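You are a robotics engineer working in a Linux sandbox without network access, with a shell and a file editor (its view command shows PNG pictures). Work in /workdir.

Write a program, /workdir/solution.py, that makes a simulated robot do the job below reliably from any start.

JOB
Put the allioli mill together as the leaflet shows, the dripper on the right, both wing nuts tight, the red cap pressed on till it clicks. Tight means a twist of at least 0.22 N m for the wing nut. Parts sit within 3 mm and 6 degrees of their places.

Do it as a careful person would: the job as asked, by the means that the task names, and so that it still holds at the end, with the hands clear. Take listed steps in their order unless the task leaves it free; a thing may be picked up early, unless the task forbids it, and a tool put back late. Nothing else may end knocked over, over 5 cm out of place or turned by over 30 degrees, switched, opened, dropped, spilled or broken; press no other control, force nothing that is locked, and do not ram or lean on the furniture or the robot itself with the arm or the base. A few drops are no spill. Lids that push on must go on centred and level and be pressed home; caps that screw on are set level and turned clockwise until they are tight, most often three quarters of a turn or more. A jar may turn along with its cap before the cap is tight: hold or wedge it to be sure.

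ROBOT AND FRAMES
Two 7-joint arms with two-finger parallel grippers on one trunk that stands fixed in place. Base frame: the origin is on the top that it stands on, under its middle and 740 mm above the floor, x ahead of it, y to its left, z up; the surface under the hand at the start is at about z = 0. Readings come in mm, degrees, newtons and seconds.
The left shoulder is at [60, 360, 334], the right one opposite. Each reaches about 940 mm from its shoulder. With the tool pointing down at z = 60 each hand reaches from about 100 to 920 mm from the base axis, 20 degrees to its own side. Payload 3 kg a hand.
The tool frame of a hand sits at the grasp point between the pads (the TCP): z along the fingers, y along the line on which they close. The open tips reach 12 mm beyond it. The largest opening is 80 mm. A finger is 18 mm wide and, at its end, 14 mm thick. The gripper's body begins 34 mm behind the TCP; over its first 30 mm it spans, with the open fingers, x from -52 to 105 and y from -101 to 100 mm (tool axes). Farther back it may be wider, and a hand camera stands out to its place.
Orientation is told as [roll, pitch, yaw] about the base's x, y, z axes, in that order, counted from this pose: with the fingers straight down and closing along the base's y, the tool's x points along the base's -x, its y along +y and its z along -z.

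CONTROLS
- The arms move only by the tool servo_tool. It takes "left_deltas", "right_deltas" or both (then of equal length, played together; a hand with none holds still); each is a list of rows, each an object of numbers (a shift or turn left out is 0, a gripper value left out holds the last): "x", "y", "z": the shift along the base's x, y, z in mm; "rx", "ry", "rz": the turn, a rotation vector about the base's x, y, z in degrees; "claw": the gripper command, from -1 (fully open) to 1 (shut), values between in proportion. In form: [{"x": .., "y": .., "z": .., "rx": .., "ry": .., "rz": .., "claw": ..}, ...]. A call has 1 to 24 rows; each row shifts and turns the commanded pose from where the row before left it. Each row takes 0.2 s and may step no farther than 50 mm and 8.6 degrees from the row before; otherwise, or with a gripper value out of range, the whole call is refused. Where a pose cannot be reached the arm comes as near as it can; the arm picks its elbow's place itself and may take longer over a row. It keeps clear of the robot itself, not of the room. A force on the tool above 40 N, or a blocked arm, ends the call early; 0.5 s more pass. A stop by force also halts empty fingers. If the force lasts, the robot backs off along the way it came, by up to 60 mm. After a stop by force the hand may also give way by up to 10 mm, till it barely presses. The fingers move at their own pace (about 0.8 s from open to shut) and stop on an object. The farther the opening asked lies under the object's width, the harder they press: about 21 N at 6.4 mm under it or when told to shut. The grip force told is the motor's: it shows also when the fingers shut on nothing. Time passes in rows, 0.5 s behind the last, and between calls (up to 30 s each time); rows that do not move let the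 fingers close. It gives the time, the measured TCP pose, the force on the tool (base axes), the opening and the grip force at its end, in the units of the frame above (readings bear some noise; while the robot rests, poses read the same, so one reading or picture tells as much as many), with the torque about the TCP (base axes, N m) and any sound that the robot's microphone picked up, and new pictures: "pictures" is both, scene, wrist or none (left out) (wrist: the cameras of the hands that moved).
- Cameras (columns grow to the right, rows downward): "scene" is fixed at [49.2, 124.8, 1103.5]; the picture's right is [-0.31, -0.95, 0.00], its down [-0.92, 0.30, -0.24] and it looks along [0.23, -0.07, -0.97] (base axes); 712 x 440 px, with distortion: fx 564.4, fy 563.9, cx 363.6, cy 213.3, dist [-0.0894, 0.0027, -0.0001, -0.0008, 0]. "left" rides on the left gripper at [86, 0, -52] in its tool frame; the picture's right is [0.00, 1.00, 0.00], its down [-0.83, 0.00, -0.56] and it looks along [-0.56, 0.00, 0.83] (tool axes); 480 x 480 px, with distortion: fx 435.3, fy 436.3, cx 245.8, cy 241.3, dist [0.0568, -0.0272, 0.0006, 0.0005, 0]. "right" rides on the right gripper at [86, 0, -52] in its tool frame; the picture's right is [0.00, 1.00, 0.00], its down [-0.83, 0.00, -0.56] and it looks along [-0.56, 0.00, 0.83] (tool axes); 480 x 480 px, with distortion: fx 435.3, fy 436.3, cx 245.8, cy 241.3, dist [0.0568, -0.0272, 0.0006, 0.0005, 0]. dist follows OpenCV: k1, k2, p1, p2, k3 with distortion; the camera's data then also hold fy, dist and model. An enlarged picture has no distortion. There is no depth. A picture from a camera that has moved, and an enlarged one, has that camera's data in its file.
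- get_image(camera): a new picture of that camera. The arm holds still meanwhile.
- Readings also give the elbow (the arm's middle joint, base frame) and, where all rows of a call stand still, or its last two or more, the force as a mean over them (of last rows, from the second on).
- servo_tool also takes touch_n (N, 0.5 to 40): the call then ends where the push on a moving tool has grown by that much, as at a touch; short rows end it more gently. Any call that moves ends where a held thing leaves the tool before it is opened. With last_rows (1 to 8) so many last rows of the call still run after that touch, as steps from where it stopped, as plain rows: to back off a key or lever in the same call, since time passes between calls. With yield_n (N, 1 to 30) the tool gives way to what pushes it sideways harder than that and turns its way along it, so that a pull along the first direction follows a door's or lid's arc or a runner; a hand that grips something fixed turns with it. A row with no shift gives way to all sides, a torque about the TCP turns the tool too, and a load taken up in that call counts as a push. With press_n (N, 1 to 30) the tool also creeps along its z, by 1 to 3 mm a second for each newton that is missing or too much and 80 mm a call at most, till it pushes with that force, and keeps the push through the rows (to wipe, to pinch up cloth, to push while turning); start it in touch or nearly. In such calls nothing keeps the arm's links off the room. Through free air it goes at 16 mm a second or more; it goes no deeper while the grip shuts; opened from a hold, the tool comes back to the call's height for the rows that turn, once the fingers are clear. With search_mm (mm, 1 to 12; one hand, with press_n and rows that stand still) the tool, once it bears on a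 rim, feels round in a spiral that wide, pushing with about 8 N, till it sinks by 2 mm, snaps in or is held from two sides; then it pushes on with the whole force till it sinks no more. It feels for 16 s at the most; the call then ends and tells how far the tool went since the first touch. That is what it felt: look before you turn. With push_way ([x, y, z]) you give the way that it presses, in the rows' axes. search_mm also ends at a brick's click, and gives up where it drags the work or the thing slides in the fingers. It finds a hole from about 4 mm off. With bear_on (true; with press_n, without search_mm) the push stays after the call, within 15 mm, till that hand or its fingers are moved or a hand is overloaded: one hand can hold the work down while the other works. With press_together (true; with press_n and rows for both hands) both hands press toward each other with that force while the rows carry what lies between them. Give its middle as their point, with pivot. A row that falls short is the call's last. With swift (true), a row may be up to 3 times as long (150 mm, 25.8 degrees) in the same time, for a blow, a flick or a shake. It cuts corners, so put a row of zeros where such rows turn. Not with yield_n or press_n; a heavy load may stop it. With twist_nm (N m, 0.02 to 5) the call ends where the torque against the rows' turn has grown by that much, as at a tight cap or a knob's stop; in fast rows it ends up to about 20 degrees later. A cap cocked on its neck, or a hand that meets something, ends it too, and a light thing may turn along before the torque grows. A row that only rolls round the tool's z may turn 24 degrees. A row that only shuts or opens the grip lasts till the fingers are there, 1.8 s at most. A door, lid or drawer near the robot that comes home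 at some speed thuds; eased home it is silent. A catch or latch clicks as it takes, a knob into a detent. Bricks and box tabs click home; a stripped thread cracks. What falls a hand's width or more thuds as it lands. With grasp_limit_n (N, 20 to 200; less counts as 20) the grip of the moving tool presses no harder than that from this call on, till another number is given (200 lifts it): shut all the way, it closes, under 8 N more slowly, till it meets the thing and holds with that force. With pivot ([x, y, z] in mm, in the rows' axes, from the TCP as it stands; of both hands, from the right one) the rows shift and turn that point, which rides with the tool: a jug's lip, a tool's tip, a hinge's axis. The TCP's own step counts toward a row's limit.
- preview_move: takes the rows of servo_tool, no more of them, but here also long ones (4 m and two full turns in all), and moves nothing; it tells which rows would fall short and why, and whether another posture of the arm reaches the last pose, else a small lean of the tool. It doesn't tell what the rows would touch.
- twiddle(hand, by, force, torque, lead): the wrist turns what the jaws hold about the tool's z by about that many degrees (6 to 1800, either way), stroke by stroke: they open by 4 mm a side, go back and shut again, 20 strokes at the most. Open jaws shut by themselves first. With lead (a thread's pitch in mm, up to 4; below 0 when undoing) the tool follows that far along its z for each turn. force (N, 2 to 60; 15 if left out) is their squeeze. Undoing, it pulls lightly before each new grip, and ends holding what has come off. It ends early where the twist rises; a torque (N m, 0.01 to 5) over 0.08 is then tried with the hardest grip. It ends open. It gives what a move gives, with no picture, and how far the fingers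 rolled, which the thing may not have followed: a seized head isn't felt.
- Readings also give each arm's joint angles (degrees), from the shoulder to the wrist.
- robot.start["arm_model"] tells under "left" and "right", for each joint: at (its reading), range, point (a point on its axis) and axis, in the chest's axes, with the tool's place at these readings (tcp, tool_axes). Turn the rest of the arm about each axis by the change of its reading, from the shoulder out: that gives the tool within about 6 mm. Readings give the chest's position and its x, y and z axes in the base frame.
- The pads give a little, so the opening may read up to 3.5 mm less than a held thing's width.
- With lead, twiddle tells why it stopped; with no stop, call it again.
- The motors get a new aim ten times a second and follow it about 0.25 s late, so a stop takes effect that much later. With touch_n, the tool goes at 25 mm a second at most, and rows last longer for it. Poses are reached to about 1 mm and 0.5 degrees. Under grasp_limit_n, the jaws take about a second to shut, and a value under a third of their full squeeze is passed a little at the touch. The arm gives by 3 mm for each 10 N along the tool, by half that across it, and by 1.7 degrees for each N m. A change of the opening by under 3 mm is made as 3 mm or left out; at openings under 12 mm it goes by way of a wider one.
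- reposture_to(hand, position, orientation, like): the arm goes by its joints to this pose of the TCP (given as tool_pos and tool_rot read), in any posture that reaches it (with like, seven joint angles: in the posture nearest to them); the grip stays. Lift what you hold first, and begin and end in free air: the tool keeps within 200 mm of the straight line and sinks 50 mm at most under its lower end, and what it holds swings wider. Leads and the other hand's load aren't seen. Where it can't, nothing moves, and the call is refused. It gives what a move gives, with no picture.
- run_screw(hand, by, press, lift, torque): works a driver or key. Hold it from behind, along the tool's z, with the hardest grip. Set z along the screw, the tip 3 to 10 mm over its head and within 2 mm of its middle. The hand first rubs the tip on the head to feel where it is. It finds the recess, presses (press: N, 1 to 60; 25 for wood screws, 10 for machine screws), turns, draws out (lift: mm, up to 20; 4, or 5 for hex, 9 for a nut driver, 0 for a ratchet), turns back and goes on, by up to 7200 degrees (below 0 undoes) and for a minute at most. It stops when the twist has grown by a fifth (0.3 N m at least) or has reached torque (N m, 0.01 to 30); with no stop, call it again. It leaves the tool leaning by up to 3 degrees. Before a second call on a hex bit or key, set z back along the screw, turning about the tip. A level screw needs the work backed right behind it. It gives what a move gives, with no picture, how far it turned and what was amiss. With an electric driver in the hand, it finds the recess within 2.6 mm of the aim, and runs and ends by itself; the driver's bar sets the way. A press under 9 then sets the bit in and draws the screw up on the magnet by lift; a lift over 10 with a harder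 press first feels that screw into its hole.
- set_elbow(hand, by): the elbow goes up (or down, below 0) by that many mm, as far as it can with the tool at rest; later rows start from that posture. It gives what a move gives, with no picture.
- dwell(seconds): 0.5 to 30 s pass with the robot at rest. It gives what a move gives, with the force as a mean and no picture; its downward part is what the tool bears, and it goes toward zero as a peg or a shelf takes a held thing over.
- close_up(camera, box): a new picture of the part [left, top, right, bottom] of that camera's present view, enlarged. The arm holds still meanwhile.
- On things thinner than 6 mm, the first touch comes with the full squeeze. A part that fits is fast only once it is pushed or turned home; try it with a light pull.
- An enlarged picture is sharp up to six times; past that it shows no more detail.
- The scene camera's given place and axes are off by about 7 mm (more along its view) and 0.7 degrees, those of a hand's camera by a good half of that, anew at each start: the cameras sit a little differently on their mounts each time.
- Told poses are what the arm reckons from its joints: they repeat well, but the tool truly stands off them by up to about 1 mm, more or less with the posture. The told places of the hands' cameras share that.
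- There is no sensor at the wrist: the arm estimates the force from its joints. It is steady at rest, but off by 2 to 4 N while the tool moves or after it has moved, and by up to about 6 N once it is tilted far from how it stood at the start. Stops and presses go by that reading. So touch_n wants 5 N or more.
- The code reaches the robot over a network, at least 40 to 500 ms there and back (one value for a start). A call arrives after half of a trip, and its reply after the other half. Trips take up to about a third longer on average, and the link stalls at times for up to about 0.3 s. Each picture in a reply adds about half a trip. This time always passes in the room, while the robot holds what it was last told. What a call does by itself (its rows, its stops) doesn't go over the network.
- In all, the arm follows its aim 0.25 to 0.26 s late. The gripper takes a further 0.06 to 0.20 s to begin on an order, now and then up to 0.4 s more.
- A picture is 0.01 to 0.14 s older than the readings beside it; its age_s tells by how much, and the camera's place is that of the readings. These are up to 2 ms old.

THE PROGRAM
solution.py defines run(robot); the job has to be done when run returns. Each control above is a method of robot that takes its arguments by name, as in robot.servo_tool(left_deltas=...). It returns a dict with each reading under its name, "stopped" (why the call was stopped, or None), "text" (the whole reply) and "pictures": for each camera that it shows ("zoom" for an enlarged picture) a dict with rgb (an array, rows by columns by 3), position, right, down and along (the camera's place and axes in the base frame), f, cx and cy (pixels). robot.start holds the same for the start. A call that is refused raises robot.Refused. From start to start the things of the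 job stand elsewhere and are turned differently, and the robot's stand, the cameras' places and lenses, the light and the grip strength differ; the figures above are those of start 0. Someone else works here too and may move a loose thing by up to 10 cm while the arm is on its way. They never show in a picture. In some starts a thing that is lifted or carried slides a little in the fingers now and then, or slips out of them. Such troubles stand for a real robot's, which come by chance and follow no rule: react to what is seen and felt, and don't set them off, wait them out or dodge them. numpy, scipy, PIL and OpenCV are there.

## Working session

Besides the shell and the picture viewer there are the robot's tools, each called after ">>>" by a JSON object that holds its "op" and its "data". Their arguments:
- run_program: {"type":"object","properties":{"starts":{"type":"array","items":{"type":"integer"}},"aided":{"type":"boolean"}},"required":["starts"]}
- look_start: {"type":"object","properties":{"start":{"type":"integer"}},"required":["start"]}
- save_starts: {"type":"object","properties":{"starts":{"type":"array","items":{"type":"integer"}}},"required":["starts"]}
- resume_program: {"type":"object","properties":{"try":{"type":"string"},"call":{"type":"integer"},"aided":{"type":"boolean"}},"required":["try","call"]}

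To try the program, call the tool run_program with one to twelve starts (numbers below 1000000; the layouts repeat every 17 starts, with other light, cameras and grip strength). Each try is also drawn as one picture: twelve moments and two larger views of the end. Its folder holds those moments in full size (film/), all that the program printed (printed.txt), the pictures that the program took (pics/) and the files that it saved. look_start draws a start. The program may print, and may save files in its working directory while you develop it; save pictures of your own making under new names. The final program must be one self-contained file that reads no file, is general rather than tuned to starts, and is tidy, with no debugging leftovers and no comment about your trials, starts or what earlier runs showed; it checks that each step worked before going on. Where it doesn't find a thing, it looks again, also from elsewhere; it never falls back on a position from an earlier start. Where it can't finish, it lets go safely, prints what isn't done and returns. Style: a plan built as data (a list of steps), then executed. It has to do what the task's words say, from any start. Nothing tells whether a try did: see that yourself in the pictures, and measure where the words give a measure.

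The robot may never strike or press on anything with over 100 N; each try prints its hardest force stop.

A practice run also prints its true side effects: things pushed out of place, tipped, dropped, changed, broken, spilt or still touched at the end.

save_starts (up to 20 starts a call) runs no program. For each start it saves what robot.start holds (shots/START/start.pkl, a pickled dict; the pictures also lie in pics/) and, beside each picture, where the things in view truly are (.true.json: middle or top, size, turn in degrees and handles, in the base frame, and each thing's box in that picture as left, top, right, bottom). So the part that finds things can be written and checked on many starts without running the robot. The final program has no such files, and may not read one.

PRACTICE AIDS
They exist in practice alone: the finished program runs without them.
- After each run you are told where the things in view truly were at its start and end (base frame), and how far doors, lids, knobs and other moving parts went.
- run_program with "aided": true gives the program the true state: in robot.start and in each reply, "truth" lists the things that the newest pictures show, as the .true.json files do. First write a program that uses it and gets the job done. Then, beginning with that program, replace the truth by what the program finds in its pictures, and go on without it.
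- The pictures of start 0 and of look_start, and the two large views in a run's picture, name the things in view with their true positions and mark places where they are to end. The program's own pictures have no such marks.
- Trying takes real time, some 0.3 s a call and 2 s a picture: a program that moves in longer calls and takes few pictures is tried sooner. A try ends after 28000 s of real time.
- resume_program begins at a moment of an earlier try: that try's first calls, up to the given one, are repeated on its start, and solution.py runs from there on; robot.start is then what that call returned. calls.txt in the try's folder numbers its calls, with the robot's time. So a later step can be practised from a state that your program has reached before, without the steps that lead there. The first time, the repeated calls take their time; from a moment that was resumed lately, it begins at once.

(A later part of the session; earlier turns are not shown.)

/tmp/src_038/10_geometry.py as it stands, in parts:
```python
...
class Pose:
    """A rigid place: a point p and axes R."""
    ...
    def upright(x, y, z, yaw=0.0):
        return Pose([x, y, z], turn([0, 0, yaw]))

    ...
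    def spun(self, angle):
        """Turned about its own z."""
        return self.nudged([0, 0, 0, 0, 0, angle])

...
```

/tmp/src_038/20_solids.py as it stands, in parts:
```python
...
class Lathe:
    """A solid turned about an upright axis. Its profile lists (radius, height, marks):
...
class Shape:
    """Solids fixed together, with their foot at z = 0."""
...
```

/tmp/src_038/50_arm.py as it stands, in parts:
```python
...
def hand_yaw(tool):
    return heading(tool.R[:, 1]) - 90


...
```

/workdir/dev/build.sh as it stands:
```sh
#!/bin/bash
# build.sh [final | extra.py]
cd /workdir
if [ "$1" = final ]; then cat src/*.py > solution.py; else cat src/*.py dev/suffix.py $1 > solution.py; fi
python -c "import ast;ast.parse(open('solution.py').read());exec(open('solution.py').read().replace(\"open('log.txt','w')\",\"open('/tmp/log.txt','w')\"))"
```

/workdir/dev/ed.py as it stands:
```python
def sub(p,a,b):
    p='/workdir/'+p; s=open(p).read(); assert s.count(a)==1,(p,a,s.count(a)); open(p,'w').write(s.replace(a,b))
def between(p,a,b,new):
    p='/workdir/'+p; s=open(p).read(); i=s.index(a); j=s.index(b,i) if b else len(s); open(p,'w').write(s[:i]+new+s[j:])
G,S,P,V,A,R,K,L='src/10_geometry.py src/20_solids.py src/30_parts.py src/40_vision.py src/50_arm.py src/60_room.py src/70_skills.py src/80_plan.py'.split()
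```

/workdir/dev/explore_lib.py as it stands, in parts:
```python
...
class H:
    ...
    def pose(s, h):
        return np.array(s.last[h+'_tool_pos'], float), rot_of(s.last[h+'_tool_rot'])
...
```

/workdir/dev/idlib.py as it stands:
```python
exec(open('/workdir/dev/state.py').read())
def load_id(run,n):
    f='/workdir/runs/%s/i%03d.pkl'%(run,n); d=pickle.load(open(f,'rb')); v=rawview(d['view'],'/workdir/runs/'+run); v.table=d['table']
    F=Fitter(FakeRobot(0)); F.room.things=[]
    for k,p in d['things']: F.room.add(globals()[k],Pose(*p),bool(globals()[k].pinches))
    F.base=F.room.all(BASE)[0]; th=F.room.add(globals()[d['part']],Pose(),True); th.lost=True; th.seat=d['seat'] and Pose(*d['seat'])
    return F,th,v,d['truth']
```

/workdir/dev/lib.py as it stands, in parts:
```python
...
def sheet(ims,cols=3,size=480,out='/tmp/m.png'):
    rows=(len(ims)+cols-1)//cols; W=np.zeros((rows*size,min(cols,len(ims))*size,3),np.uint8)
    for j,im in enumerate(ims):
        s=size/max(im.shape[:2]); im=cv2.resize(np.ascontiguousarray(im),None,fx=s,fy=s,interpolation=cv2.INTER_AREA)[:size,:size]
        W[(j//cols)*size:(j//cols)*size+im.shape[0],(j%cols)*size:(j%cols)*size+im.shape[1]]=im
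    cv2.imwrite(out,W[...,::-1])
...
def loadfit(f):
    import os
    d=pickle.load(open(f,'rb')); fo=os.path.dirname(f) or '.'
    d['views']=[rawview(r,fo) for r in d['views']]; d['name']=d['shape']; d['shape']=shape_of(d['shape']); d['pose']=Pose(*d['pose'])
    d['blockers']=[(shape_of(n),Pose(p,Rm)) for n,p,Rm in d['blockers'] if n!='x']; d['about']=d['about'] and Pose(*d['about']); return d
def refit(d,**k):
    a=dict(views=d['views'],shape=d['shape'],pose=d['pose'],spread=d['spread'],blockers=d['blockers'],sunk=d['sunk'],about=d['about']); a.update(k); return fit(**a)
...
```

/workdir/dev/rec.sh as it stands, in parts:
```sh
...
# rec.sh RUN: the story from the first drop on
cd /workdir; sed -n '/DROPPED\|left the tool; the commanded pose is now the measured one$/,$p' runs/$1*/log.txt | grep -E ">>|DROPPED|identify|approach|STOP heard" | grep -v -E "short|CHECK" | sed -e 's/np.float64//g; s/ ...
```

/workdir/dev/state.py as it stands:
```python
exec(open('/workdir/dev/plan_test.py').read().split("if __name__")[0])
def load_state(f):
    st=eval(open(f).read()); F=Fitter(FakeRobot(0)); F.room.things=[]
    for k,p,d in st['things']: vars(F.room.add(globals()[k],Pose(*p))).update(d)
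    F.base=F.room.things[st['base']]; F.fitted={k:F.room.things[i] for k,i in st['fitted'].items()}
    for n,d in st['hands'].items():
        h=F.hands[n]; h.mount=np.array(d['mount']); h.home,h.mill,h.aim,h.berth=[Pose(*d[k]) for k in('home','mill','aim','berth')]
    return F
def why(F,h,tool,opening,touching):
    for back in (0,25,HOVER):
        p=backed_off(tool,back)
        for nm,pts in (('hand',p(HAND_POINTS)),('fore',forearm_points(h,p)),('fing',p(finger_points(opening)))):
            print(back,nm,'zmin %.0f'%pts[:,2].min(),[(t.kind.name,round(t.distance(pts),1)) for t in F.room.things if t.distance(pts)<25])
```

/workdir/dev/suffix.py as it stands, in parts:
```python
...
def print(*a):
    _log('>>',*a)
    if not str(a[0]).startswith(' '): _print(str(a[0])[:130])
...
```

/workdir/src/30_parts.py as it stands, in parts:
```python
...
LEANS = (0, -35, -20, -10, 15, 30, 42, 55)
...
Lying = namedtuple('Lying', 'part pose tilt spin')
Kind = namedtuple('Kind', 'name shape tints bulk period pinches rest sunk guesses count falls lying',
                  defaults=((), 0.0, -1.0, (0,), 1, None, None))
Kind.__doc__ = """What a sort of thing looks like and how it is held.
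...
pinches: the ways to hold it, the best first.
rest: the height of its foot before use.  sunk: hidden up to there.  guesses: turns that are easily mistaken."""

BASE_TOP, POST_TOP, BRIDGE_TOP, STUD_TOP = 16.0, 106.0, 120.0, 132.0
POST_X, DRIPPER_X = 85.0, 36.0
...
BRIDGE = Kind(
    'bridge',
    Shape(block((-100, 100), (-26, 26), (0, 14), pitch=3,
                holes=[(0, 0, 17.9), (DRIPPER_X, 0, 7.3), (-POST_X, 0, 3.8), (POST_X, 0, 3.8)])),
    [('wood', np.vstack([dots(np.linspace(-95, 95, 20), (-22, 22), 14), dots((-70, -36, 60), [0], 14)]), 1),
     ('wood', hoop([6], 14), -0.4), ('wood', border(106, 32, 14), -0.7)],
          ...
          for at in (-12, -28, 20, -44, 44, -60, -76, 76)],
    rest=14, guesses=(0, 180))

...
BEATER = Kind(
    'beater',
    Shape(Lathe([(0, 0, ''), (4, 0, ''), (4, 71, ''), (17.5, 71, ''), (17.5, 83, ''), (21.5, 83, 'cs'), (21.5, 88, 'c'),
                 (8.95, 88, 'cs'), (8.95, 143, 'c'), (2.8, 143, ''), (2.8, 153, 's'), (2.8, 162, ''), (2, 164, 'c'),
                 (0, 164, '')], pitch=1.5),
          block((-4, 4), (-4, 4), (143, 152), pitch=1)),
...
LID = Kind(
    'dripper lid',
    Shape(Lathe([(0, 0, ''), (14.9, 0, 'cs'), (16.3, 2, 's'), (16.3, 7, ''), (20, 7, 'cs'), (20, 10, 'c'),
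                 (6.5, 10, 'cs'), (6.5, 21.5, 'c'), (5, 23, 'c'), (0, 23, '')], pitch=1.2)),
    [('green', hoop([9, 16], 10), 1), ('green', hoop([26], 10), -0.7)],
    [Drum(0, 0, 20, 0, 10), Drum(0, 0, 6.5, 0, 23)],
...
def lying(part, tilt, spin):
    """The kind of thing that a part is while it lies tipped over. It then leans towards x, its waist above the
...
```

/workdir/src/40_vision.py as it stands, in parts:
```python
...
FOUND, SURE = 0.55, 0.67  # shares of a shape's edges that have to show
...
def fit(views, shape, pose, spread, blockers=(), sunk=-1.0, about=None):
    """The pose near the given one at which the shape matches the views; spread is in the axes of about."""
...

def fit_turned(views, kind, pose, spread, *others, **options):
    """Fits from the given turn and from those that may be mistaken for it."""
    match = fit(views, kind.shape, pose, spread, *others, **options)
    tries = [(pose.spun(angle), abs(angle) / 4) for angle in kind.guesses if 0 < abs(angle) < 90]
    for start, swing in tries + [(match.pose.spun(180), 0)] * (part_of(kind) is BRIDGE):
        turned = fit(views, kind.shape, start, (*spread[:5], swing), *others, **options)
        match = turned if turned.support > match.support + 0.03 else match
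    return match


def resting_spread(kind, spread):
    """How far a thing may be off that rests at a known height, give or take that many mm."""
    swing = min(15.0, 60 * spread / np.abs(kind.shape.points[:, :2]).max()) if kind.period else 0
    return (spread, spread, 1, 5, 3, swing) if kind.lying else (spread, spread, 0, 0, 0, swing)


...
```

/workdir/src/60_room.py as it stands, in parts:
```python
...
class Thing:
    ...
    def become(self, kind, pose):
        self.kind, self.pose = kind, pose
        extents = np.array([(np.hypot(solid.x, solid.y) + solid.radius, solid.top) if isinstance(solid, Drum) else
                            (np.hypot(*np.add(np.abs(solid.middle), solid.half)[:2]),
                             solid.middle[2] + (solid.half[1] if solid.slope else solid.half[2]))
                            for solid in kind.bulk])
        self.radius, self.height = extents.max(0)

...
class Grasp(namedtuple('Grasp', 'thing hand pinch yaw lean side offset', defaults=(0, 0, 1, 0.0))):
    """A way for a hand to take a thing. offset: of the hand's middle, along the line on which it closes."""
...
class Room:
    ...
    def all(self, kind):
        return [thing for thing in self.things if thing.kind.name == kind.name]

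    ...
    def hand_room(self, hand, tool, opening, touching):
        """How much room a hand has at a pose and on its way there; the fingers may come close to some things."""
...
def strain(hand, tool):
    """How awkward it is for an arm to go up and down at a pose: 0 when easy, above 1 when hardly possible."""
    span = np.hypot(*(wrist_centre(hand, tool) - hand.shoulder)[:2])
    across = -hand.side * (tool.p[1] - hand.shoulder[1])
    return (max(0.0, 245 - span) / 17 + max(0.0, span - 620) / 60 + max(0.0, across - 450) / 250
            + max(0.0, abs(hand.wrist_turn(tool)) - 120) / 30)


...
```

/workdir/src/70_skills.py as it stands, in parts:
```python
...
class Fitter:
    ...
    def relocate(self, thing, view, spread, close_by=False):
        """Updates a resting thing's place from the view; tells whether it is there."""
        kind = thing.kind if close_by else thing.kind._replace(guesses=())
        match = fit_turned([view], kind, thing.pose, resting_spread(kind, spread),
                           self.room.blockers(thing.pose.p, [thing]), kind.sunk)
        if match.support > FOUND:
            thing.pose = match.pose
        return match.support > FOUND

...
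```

```bash
cd /workdir; sed -n '/DROPPED dripper/,$p' runs/040_start208/log.txt | grep -v -E "seek|preview" | cut -c1-190 | head -60
```

```text
[358   585]   DROPPED dripper at [429.2, -216.2, 238.9] 6 20
[358   585] >> dripper: test drop
[358   585]   RECOVER; last text: []
[359   586]     servo r 1  [429.2, -216.2, 238.8] [0.0, 0.2, 59.9] F [-2.1, 2.5, 0.4] Mz -0.21 op 0.0   
[359   586]   TRUTH []
[361   590]     servo r 12  [380.0, -300.6, 410.0] [0.0, 33.7, 0.1] F [-0.1, 2.1, 1.6] Mz -0.27 op 0.0 [23, -20, -14, 126, 2, 107, 12]  
[362   591]     servo r 1  [380.1, -300.5, 410.0] [0.0, 33.7, 0.1] F [0.0, 2.3, 1.7] Mz -0.27 op 80.1   
[363   591]   fit f150 LID p [326.2, -267.5, 0.0] yaw 0.0 tilt 0.0 d [0.2, 0.3, 0.0] [0.0, 0.0, 0.0] sup 0.95 n 266
[363   591]   fit f151 CRANK p [309.2, -387.0, 0.0] yaw -143.2 tilt 0.0 d [-0.2, -0.4, 0.0] [0.0, 0.0, -0.4] sup 0.84 n 384
[363   591]   fit f152 CAP p [176.0, -326.0, 0.0] yaw 0.0 tilt 0.0 d [0.3, 0.5, 0.0] [0.0, 0.0, 0.0] sup 0.77 n 151
[363   591]   identify i153 dripper (None, [428.9, -215.3, 16.0], 0, 0, 1.0) 13s true [([429.0, -215.0, 47.0], 16.0, -89.0, 0)]
[364   591]   identify i154 dripper (None, [429.2, -215.0, 16.0], 0, 0, 0.98) 4s true [([429.0, -215.0, 47.0], 16.0, -89.0, 0)]
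[366   603]     servo r 1  [380.0, -300.5, 409.9] [0.0, 33.7, 0.1] F [0.0, 2.3, 1.6] Mz -0.27 op 56.1   
[367   606]     servo r 12  [429.6, -215.1, 132.4] [0.2, 0.1, 60.1] F [-0.6, 1.6, 0.9] Mz -0.01 op 56.1 [34, -2, -13, 157, -1, 25, -38]  
[367   606]  approach ('dripper', 'right', None, 'pinch', 0, 'yaw', 60, 'lean', 0, 'open', 56, 'room 25.0 strain 0.00') 1.9s
[368   606]   fit f155 DRIPPER p [429.4, -215.8, 16.0] yaw 0.0 tilt 0.0 d [0.2, -0.8, 0.0] [0.0, 0.0, 0.0] sup 0.97 n 178
[369   609]     servo r 4 {'touch_n': 8.0} [429.5, -216.0, 112.4] [0.2, 0.1, 60.0] F [-2.4, 1.2, 0.6] Mz 0.01 op 56.1   
[370   611]     servo r 8 {'touch_n': 8.0} [429.5, -215.8, 73.1] [-0.2, 0.0, 60.0] F [-1.5, -0.2, 0.7] Mz 0.01 op 56.1   
[371   611]   fit f156 DRIPPER p [429.4, -216.0, 16.0] yaw 0.0 tilt 0.0 d [0.1, -0.2, 0.0] [0.0, 0.0, 0.0] sup 0.85 n 116
[372   613]     servo r 1  [429.5, -215.8, 73.1] [-0.2, 0.0, 60.0] F [-1.6, 0.1, 0.9] Mz -0.02 op 39.9   
[373   615]     servo r 3  [429.1, -215.8, 85.0] [-0.2, 0.0, 60.0] F [-1.7, 0.5, 1.2] Mz -0.26 op 39.9   
[375   620]     servo r 19  [298.7, -36.6, 191.0] [-0.1, 0.1, 90.0] F [-2.3, 1.8, 0.6] Mz -0.03 op 39.9 [53, -11, 1, 155, 0, 36, -36]  
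[377   620]   fit f157 DRIPPER p [298.8, -37.0, 133.5] yaw 30.0 tilt 0.4 d [-0.1, -0.2, -0.4] [0.2, 0.1, 0.0] sup 0.91 n 277
[377   620]   fit f158 DRIPPER p [298.8, -37.1, 133.5] yaw 30.0 tilt 0.4 d [-0.2, -0.2, -0.4] [0.2, 0.2, 0.0] sup 0.90 n 139
[377   620]   fit f159 DRIPPER p [298.8, -37.0, 133.5] yaw 30.0 tilt 0.4 d [0.1, 0.0, 0.0] [0.0, -0.1, -0.0] sup 0.91 n 277
[377   620]   fit f160 BRIDGE p [299.5, 0.2, 105.9] yaw -90.1 tilt 0.0 d [-0.8, 0.5, 0.0] [0.0, 0.0, -0.0] sup 0.92 n 216
[377   620]   fit f161 BRIDGE p [299.5, 0.2, 105.9] yaw 89.9 tilt 0.0 d [0.1, -0.0, 0.0] [0.0, 0.0, -0.0] sup 0.96 n 160
[377   620] >> dripper: the dripper is held the wrong way round
[377   620]   RECOVER; last text: []
[378   622]     servo r 1  [298.7, -36.8, 191.0] [-0.1, 0.1, 89.9] F [-2.3, 1.8, 0.5] Mz -0.02 op 39.9   
[379   624]     servo r 4 {'touch_n': 15.0} [298.5, -37.3, 202.3] [-0.1, 0.1, 89.9] F [-3.1, 1.7, 0.6] Mz -0.25 op 39.9   
[379   624]   TRUTH []
[381   627]     servo r 11  [299.4, 36.7, 191.1] [-0.2, -0.3, 89.9] F [-0.7, 3.0, -0.6] Mz -0.12 op 39.9 [55, -1, 4, 144, 0, 37, -31]  
[383   627]   fit f162 DRIPPER p [299.4, 36.7, 133.8] yaw 29.9 tilt 0.2 d [0.0, 0.2, 0.2] [-0.0, 0.0, -0.0] sup 0.68 n 269
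[383   627]   fit f163 DRIPPER p [299.5, 36.8, 133.6] yaw 29.9 tilt 0.3 d [0.1, 0.1, -0.0] [-0.1, -0.1, -0.0] sup 0.71 n 133
[383   627]   fit f164 DRIPPER p [299.4, 36.7, 133.8] yaw 29.9 tilt 0.2 d [-0.1, 0.0, 0.2] [0.0, 0.1, -0.0] sup 0.69 n 269
[383   627]   fit f165 BRIDGE p [299.3, 0.2, 105.9] yaw 89.9 tilt 0.0 d [-0.0, 0.2, 0.0] [0.0, 0.0, -0.0] sup 0.98 n 120
[383   627]   fit f166 BRIDGE p [299.3, 0.1, 105.9] yaw -90.1 tilt 0.0 d [0.1, -0.0, 0.0] [0.0, 0.0, -0.0] sup 0.94 n 133
[384   629]     servo r 2  [299.5, 36.7, 179.7] [-0.2, -0.3, 89.9] F [-2.1, 2.1, -1.5] Mz 0.03 op 39.9   
[385   630]     servo r 1  [299.4, 36.7, 179.8] [-0.2, -0.3, 89.9] F [-2.1, 2.0, -1.2] Mz 0.03 op 39.9   
[386   632]     servo r 14 {'touch_n': 6.0} [299.5, 36.7, 177.1] [-0.2, -0.3, 89.9] F [-2.7, 3.0, 0.1] Mz 0.09 op 39.9 [55, 0, 4, 144, 0, 35, -31] STOP stopped in row 4 (right hand): touch
[386   632] >>    short 21.9
[387   634]     servo r 5 {'press_n': 10} [299.7, 37.1, 177.0] [-0.2, -0.4, 89.9] F [-3.6, 2.2, 8.5] Mz 0.04 op 39.9   
[388   651]     servo r 2 {'press_n': 10, 'search_mm': 3} [302.5, 37.3, 176.7] [-0.3, -0.4, 89.2] F [-4.0, 3.7, 7.7] Mz -0.07 op 39.9   the right tool went since the first touch: [2.7, 0.1, 
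[389   652]     servo r 3  [302.7, 35.2, 187.7] [-0.3, -0.4, 89.6] F [-0.9, 2.7, 0.0] Mz -0.25 op 39.9   
[391   652]   fit f167 DRIPPER p [303.1, 33.5, 130.8] yaw 29.6 tilt 1.9 d [-1.7, -0.3, 0.4] [-0.3, 2.1, 0.0] sup 0.61 n 263
[391   652]   fit f168 DRIPPER p [303.1, 33.5, 130.8] yaw 29.6 tilt 1.9 d [-1.7, -0.3, 0.5] [-0.3, 2.1, 0.0] sup 0.62 n 131
[391   652]   fit f169 DRIPPER p [303.1, 33.5, 130.8] yaw 29.6 tilt 1.9 d [-0.0, -0.0, -0.1] [-0.0, 0.0, 0.0] sup 0.62 n 263
[391   652]   fit f170 BRIDGE p [299.3, 0.2, 105.9] yaw 89.9 tilt 0.0 d [-0.0, 0.0, 0.0] [0.0, 0.0, -0.0] sup 0.97 n 120
[391   652]   fit f171 BRIDGE p [299.3, 0.6, 105.9] yaw -90.1 tilt 0.0 d [-0.3, -0.0, 0.0] [0.0, 0.0, 0.0] sup 0.93 n 135
[392   655]     servo r 2  [299.0, 35.7, 179.6] [-0.2, -1.8, 90.1] F [-1.1, 2.5, -0.5] Mz 0.06 op 39.9   
[393   656]     servo r 1  [299.2, 35.8, 179.9] [-0.2, -1.8, 90.1] F [-1.1, 2.5, -0.5] Mz 0.06 op 39.9   
[394   657]     servo r 1  [299.3, 36.3, 179.6] [-0.3, -2.3, 90.2] F [-1.1, 2.0, -0.4] Mz -0.05 op 39.9   
[395   658]     servo r 14 {'touch_n': 6.0} [299.6, 36.5, 176.7] [-0.3, -2.3, 90.1] F [-1.2, 2.8, 1.0] Mz -0.03 op 39.9 [53, 0, 6, 146, 2, 32, -33] STOP stopped in row 4 (right hand): touch
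[395   658] >>    short 21.8
[396   660]     servo r 5 {'press_n': 10} [299.8, 36.7, 176.6] [-0.4, -2.4, 90.2] F [-2.1, 2.4, 9.2] Mz -0.09 op 39.9   
[397   677]     servo r 2 {'press_n': 10, 'search_mm': 3} [302.7, 36.9, 176.6] [0.2, -2.5, 88.8] F [-2.8, 3.5, 7.6] Mz -0.1 op 39.9   the right tool went since the first touch: [3.0, 0.0, 0.
[398   678]     servo r 3  [302.3, 35.0, 187.3] [-0.2, -2.4, 89.8] F [-3.2, 0.2, 0.5] Mz -0.27 op 39.9   
[400   678]   fit f172 DRIPPER p [302.6, 33.7, 130.3] yaw 29.8 tilt 1.9 d [-1.6, 0.0, -0.1] [-0.1, 2.0, 0.0] sup 0.56 n 272
[400   678]   fit f173 DRIPPER p [302.7, 33.8, 130.4] yaw 29.8 tilt 1.8 d [-1.5, -0.0, 0.1] [-0.2, 1.9, 0.0] sup 0.58 n 134
```

```bash
cd /workdir; python - <<'E'
exec(open('dev/ed.py').read())
between(V,"def fit_turned","def resting_spread",'''def fit_turned(views, kind, pose, spread, *others, **options):
    """Fits from the given turn and from those that may be mistaken for it."""
    match = fit(views, kind.shape, pose, spread, *others, **options)
    for angle in (angle for angle in kind.guesses if 0 < abs(angle) < 90):
        turned = fit(views, kind.shape, pose.spun(angle), (*spread[:5], abs(angle) / 4), *others, **options)
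        match = turned if turned.support > match.support + 0.03 else match
    if kind.mark and fit(views, kind.mark, match.pose.spun(180), (0.5, 0.5, 0, 0, 0, 0), *others).support > FOUND:
        return fit(views, kind.shape, match.pose.spun(180), spread, *others, **options)
    return match


''')
sub(P,"guesses count falls lying',\n                  defaults=((), 0.0, -1.0, (0,), 1, None, None))","guesses count falls lying mark',\n                  defaults=((), 0.0, -1.0, (0,), 1, None, None, None))")
sub(P,'''guesses: turns that are easily mistaken."""''','''guesses: turns that are easily mistaken.
mark: the detail that tells its ends apart."""''')
sub(P,"    rest=14, guesses=(0, 180))","    rest=14, guesses=(0, 180), mark=Shape(Lathe([(0, 13, ''), (7.3, 14, 'c'), (0, 14, '')], (DRIPPER_X, 0), 1)))")
E
dev/build.sh; cat > /tmp/t.py <<'E'
exec(open('/workdir/dev/state.py').read())
out=[]
for f in sorted(glob.glob('/workdir/runs/038_start20[4-9]/f*_BRIDGE.jpg'))+sorted(glob.glob('/workdir/runs/040_start21[37]/f*_BRIDGE.jpg'))[:60]:
    d=loadfit(f[:f.rindex('_')]+'.pkl'); m=refit(d)
    if m.support<0.55: continue
    a,b=[fit(d['views'],BRIDGE.mark,m.pose.spun(s),(0.5,0.5,0,0,0,0),d['blockers']) for s in (0,180)]
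    out.append((round(a.support,1),round(b.support,1)))
from collections import Counter
print(sorted(Counter((float(a),float(b)) for a,b in out).items()))
E
python /tmp/t.py
```

```text
[((0.0, 0.0), 31), ((0.0, 0.5), 2), ((0.0, 0.6), 7), ((0.0, 0.7), 8), ((0.0, 0.8), 1), ((0.0, 0.9), 2), ((0.0, 1.0), 5), ((0.5, 0.0), 2), ((0.6, 0.0), 6), ((0.7, 0.0), 14), ((0.8, 0.0), 9), ((0.9, 0.0), 16), ((0.9, 0.4), 1), ((1.0, 0.0), 18), ((1.0, 0.1), 1), ((1.0, 0.2), 3)]
```

```bash
cd /workdir; cat > /tmp/t.py <<'E'
exec(open('/workdir/dev/idlib.py').read())
ims=[]
for run in ('040_start205','040_start215','040_start216','040_start217'):
    fs=sorted(glob.glob('/workdir/runs/%s/i*.jpg'%run)) if run[-3:]!='215' else []
    ims.append(cv2.imread(sorted(glob.glob('/workdir/runs/%s/p*.png'%run))[-2])[::-1,::-1,::-1])
    ims.append(cv2.imread(fs[-1])[...,::-1] if fs else cv2.imread(sorted(glob.glob('/workdir/runs/%s/p*.png'%run))[-8])[::-1,::-1,::-1])
sheet(ims,4,400)
E
python /tmp/t.py; for s in 205 216 217; do grep identify runs/040_start$s/log.txt | tail -2 | cut -c1-200; done
```

```text
[424   842]   identify i196 beater ((80, 0), [374.6, -71.5, -0.1], 71, 2, 0.58) 13s true [([363.0, -118.0, 38.0], -18.0, -179.0, 71)]
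[425   842]   identify i197 beater ((103, 0), [324.3, -86.5, 119.8], -94, 4, 0.7) 9s true [([363.0, -118.0, 38.0], -18.0, -179.0, 71)]
[383   695]   identify i170 dripper lid (None, [249.4, -306.7, 0.0], 0, 0, 0.93) 6s true [([251.0, -305.0, 12.0], 0.0, -131.0, 0)]
[384   695]   identify i171 dripper lid (None, [249.7, -306.3, 0.0], 0, 0, 0.89) 2s true [([251.0, -305.0, 12.0], 0.0, -131.0, 0)]
[318   444]   identify i135 dripper ((180, 0), [277.2, -168.2, 0.1], 143, 0, 0.94) 21s true [([277.0, -169.0, 31.0], 0.0, -67.0, 180)]
[319   444]   identify i136 dripper ((180, 0), [277.6, -168.0, 0.5], 152, 0, 1.0) 18s true [([277.0, -169.0, 31.0], 0.0, -67.0, 180)]
```

View /tmp/m.png

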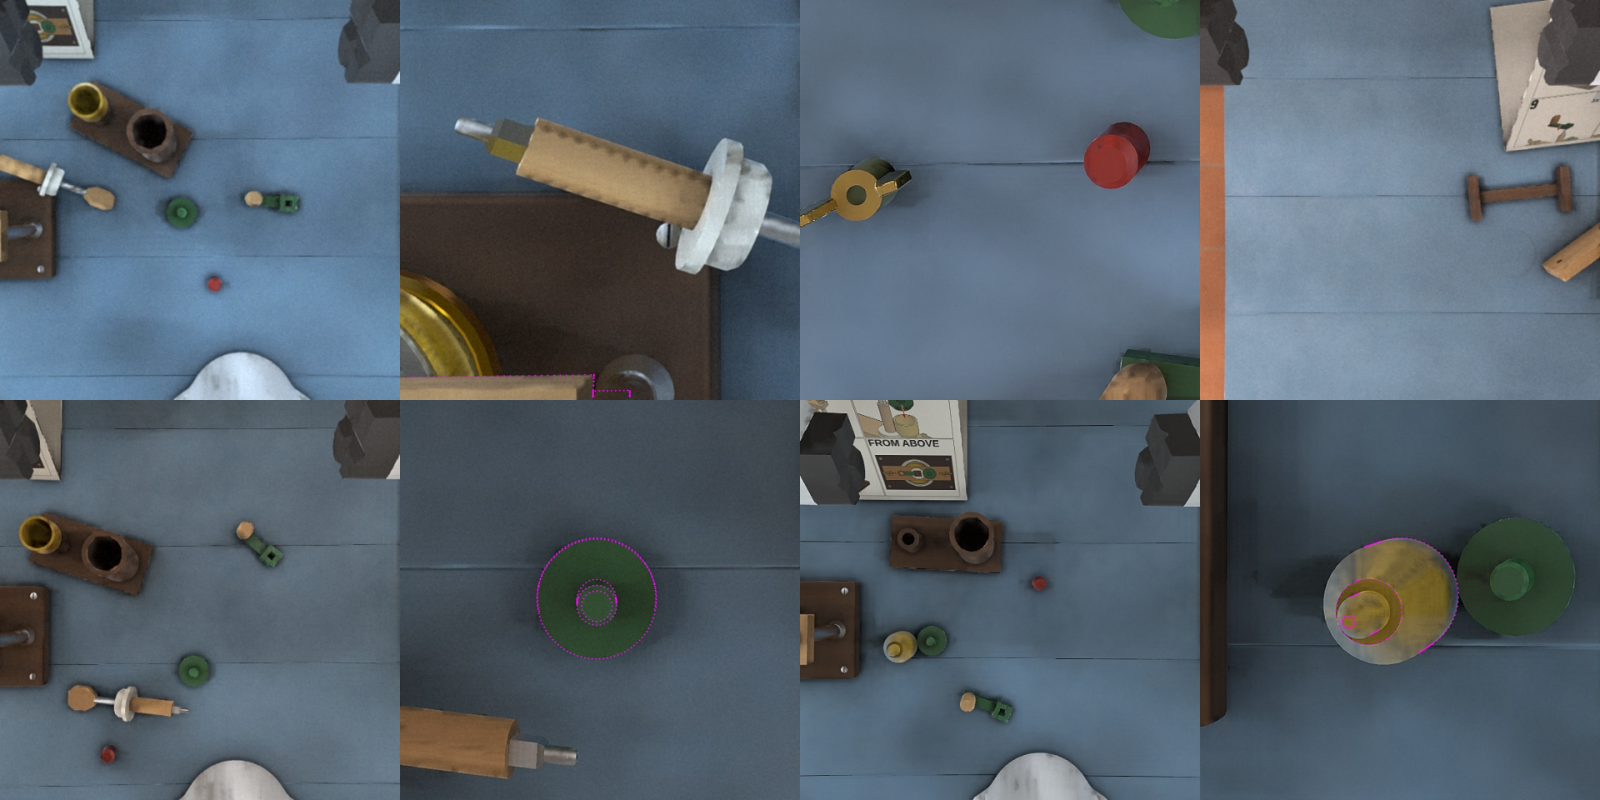

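```bash
cd /workdir; grep "identify.*beater" runs/040_start216/log.txt | head -3 | cut -c1-200; grep -c preview runs/040_start216/log.txt; cat > /tmp/t.py <<'E'
exec(open('/workdir/dev/idlib.py').read())
F=load_state('/workdir/runs/040_start216/state_beater.txt'); th=F.room.all(BEATER)[0]
F.room.all(LID)[0].pose=Pose([250,-306,0])
l=[x for x in open('/workdir/runs/040_start216/log.txt') if 'identify' in x and 'beater' in x][1]; print(l)
a,p,y=eval(l[l.index('beater (')+7:l.index(')',l.index('],'))+1])[:3]
th.become(lying(BEATER,*a),Pose.upright(*p,y))
rows=[]
for h in F.hands.values():
  for i,pinch in enumerate(th.kind.pinches):
    for yaw in pinch.yaws:
      for lean in LEANS:
        g=Grasp(th,h,pinch,yaw,lean); rows.append((round(strain(h,g.tool),1),round(F.room.hand_room(h,g.tool,g.opening,[th]),1),h.name,i,round(hand_yaw(g.tool)),lean))
for r in sorted(rows)[:40]: print(r)
g=Grasp(th,F.hands['left'],th.kind.pinches[0],180,0); why(F,g.hand,g.tool,g.opening,[th])
E
python /tmp/t.py | sed 's/np.float64//g' | paste -sd' ' | cut -c1-2500
```

```text
[382   695]   identify i168 beater ((80, 0), [205.2, -262.8, 0.4], -94, 2, 0.91) 12s true [([212.0, -218.0, 21.0], -17.0, 176.0, 78)]
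[383   695]   identify i169 beater ((80, 0), [207.3, -263.0, 3.0], -93, 2, 0.91) 6s true [([212.0, -218.0, 21.0], -17.0, 176.0, 78)]
9
[383   695]   identify i169 beater ((80, 0), [207.3, -263.0, 3.0], -93, 2, 0.91) 6s true [([212.0, -218.0, 21.0], -17.0, 176.0, 78)]  (0.0, (-15.5), 'right', 0, 87, 55) ((0.7), (-33.0), 'left', 1, -93, 15) ((0.7), (-18.4), 'left', 1, -93, -35) ((0.7), (-3.4), 'left', 1, -93, 0) ((0.7), (8.9), 'left', 1, -93, -10) ((0.7), (10.1), 'left', 1, -93, -20) ((1.4), (-71.2), 'left', 1, -93, 30) ((1.7), (-32.2), 'left', 0, 87, 55) ((1.7), (-24.4), 'left', 0, 87, -10) ((1.7), (-23.6), 'left', 0, 87, 42) ((1.7), (-3.4), 'left', 0, 87, 0) ((1.7), (3.7), 'left', 0, 87, 30) ((1.7), (12.0), 'left', 0, 87, 15) ((1.8), (-39.8), 'left', 0, 87, -20) ((2.0), (-3.5), 'right', 0, 87, 42) ((2.1), (-76.4), 'left', 1, -93, 42) ((2.8), (-78.3), 'left', 0, 87, -35) ((2.9), (-79.3), 'left', 1, -93, 55) ((4.3), (1.9), 'right', 0, 87, 30) ((5.1), (-10.7), 'right', 1, -93, -35) ((7.0), (-46.2), 'right', 0, 87, 15) ((7.8), (-30.9), 'right', 1, -93, -20) ((9.2), (-62.6), 'right', 0, 87, 0) ((9.5), (-62.1), 'right', 1, -93, -10) ((10.3), (-81.6), 'right', 0, 87, -10) ((10.9), (-62.6), 'right', 1, -93, 0) ((11.0), (-82.0), 'right', 0, 87, -20) ((11.2), (-79.7), 'right', 0, 87, -35) ((11.6), (-46.1), 'right', 1, -93, 55) ((12.4), (-83.1), 'right', 1, -93, 15) ((12.6), (-74.7), 'right', 1, -93, 42) ((13.0), (-82.4), 'right', 1, -93, 30) 0 hand zmin 65 [('arm foot', (-3.4)), ('beater', (22.5))] 0 fore zmin 175 [('arm foot', (23.3))] 0 fing zmin 19 [('beater', (8.1)), ('dripper lid', (17.4))] 25 hand zmin 90 [('arm foot', (-3.4))] 25 fore zmin 200 [('arm foot', (23.3))] 25 fing zmin 44 [('beater', (8.3))] 60.0 hand zmin 125 [('arm foot', (-3.4))] 60.0 fore zmin 235 [('arm foot',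 (23.3))] 60.0 fing zmin 79 []
```

```bash
cd /workdir && ls && wc -l src/*.py && cat dev/build.sh && ls runs | tail -20
```

```text
dev
pics
runs
shots
solution.py
src
start0
   97 src/10_geometry.py
  147 src/20_solids.py
  228 src/30_parts.py
  313 src/40_vision.py
  149 src/50_arm.py
  216 src/60_room.py
  599 src/70_skills.py
   42 src/80_plan.py
 1791 total
#!/bin/bash
# build.sh [final | extra.py]
cd /workdir
if [ "$1" = final ]; then cat src/*.py > solution.py; else cat src/*.py dev/suffix.py $1 > solution.py; fi
python -c "import ast;ast.parse(open('solution.py').read());exec(open('solution.py').read().replace(\"open('log.txt','w')\",\"open('/tmp/log.txt','w')\"))"
038_start208
038_start209
038_start210
038_start211
038_start212
038_start213
038_start214
038_start215
039_start205
039_start207
039_start208
039_start210
039_start213
039_start215
040_start205
040_start208
040_start213
040_start215
040_start216
040_start217
```

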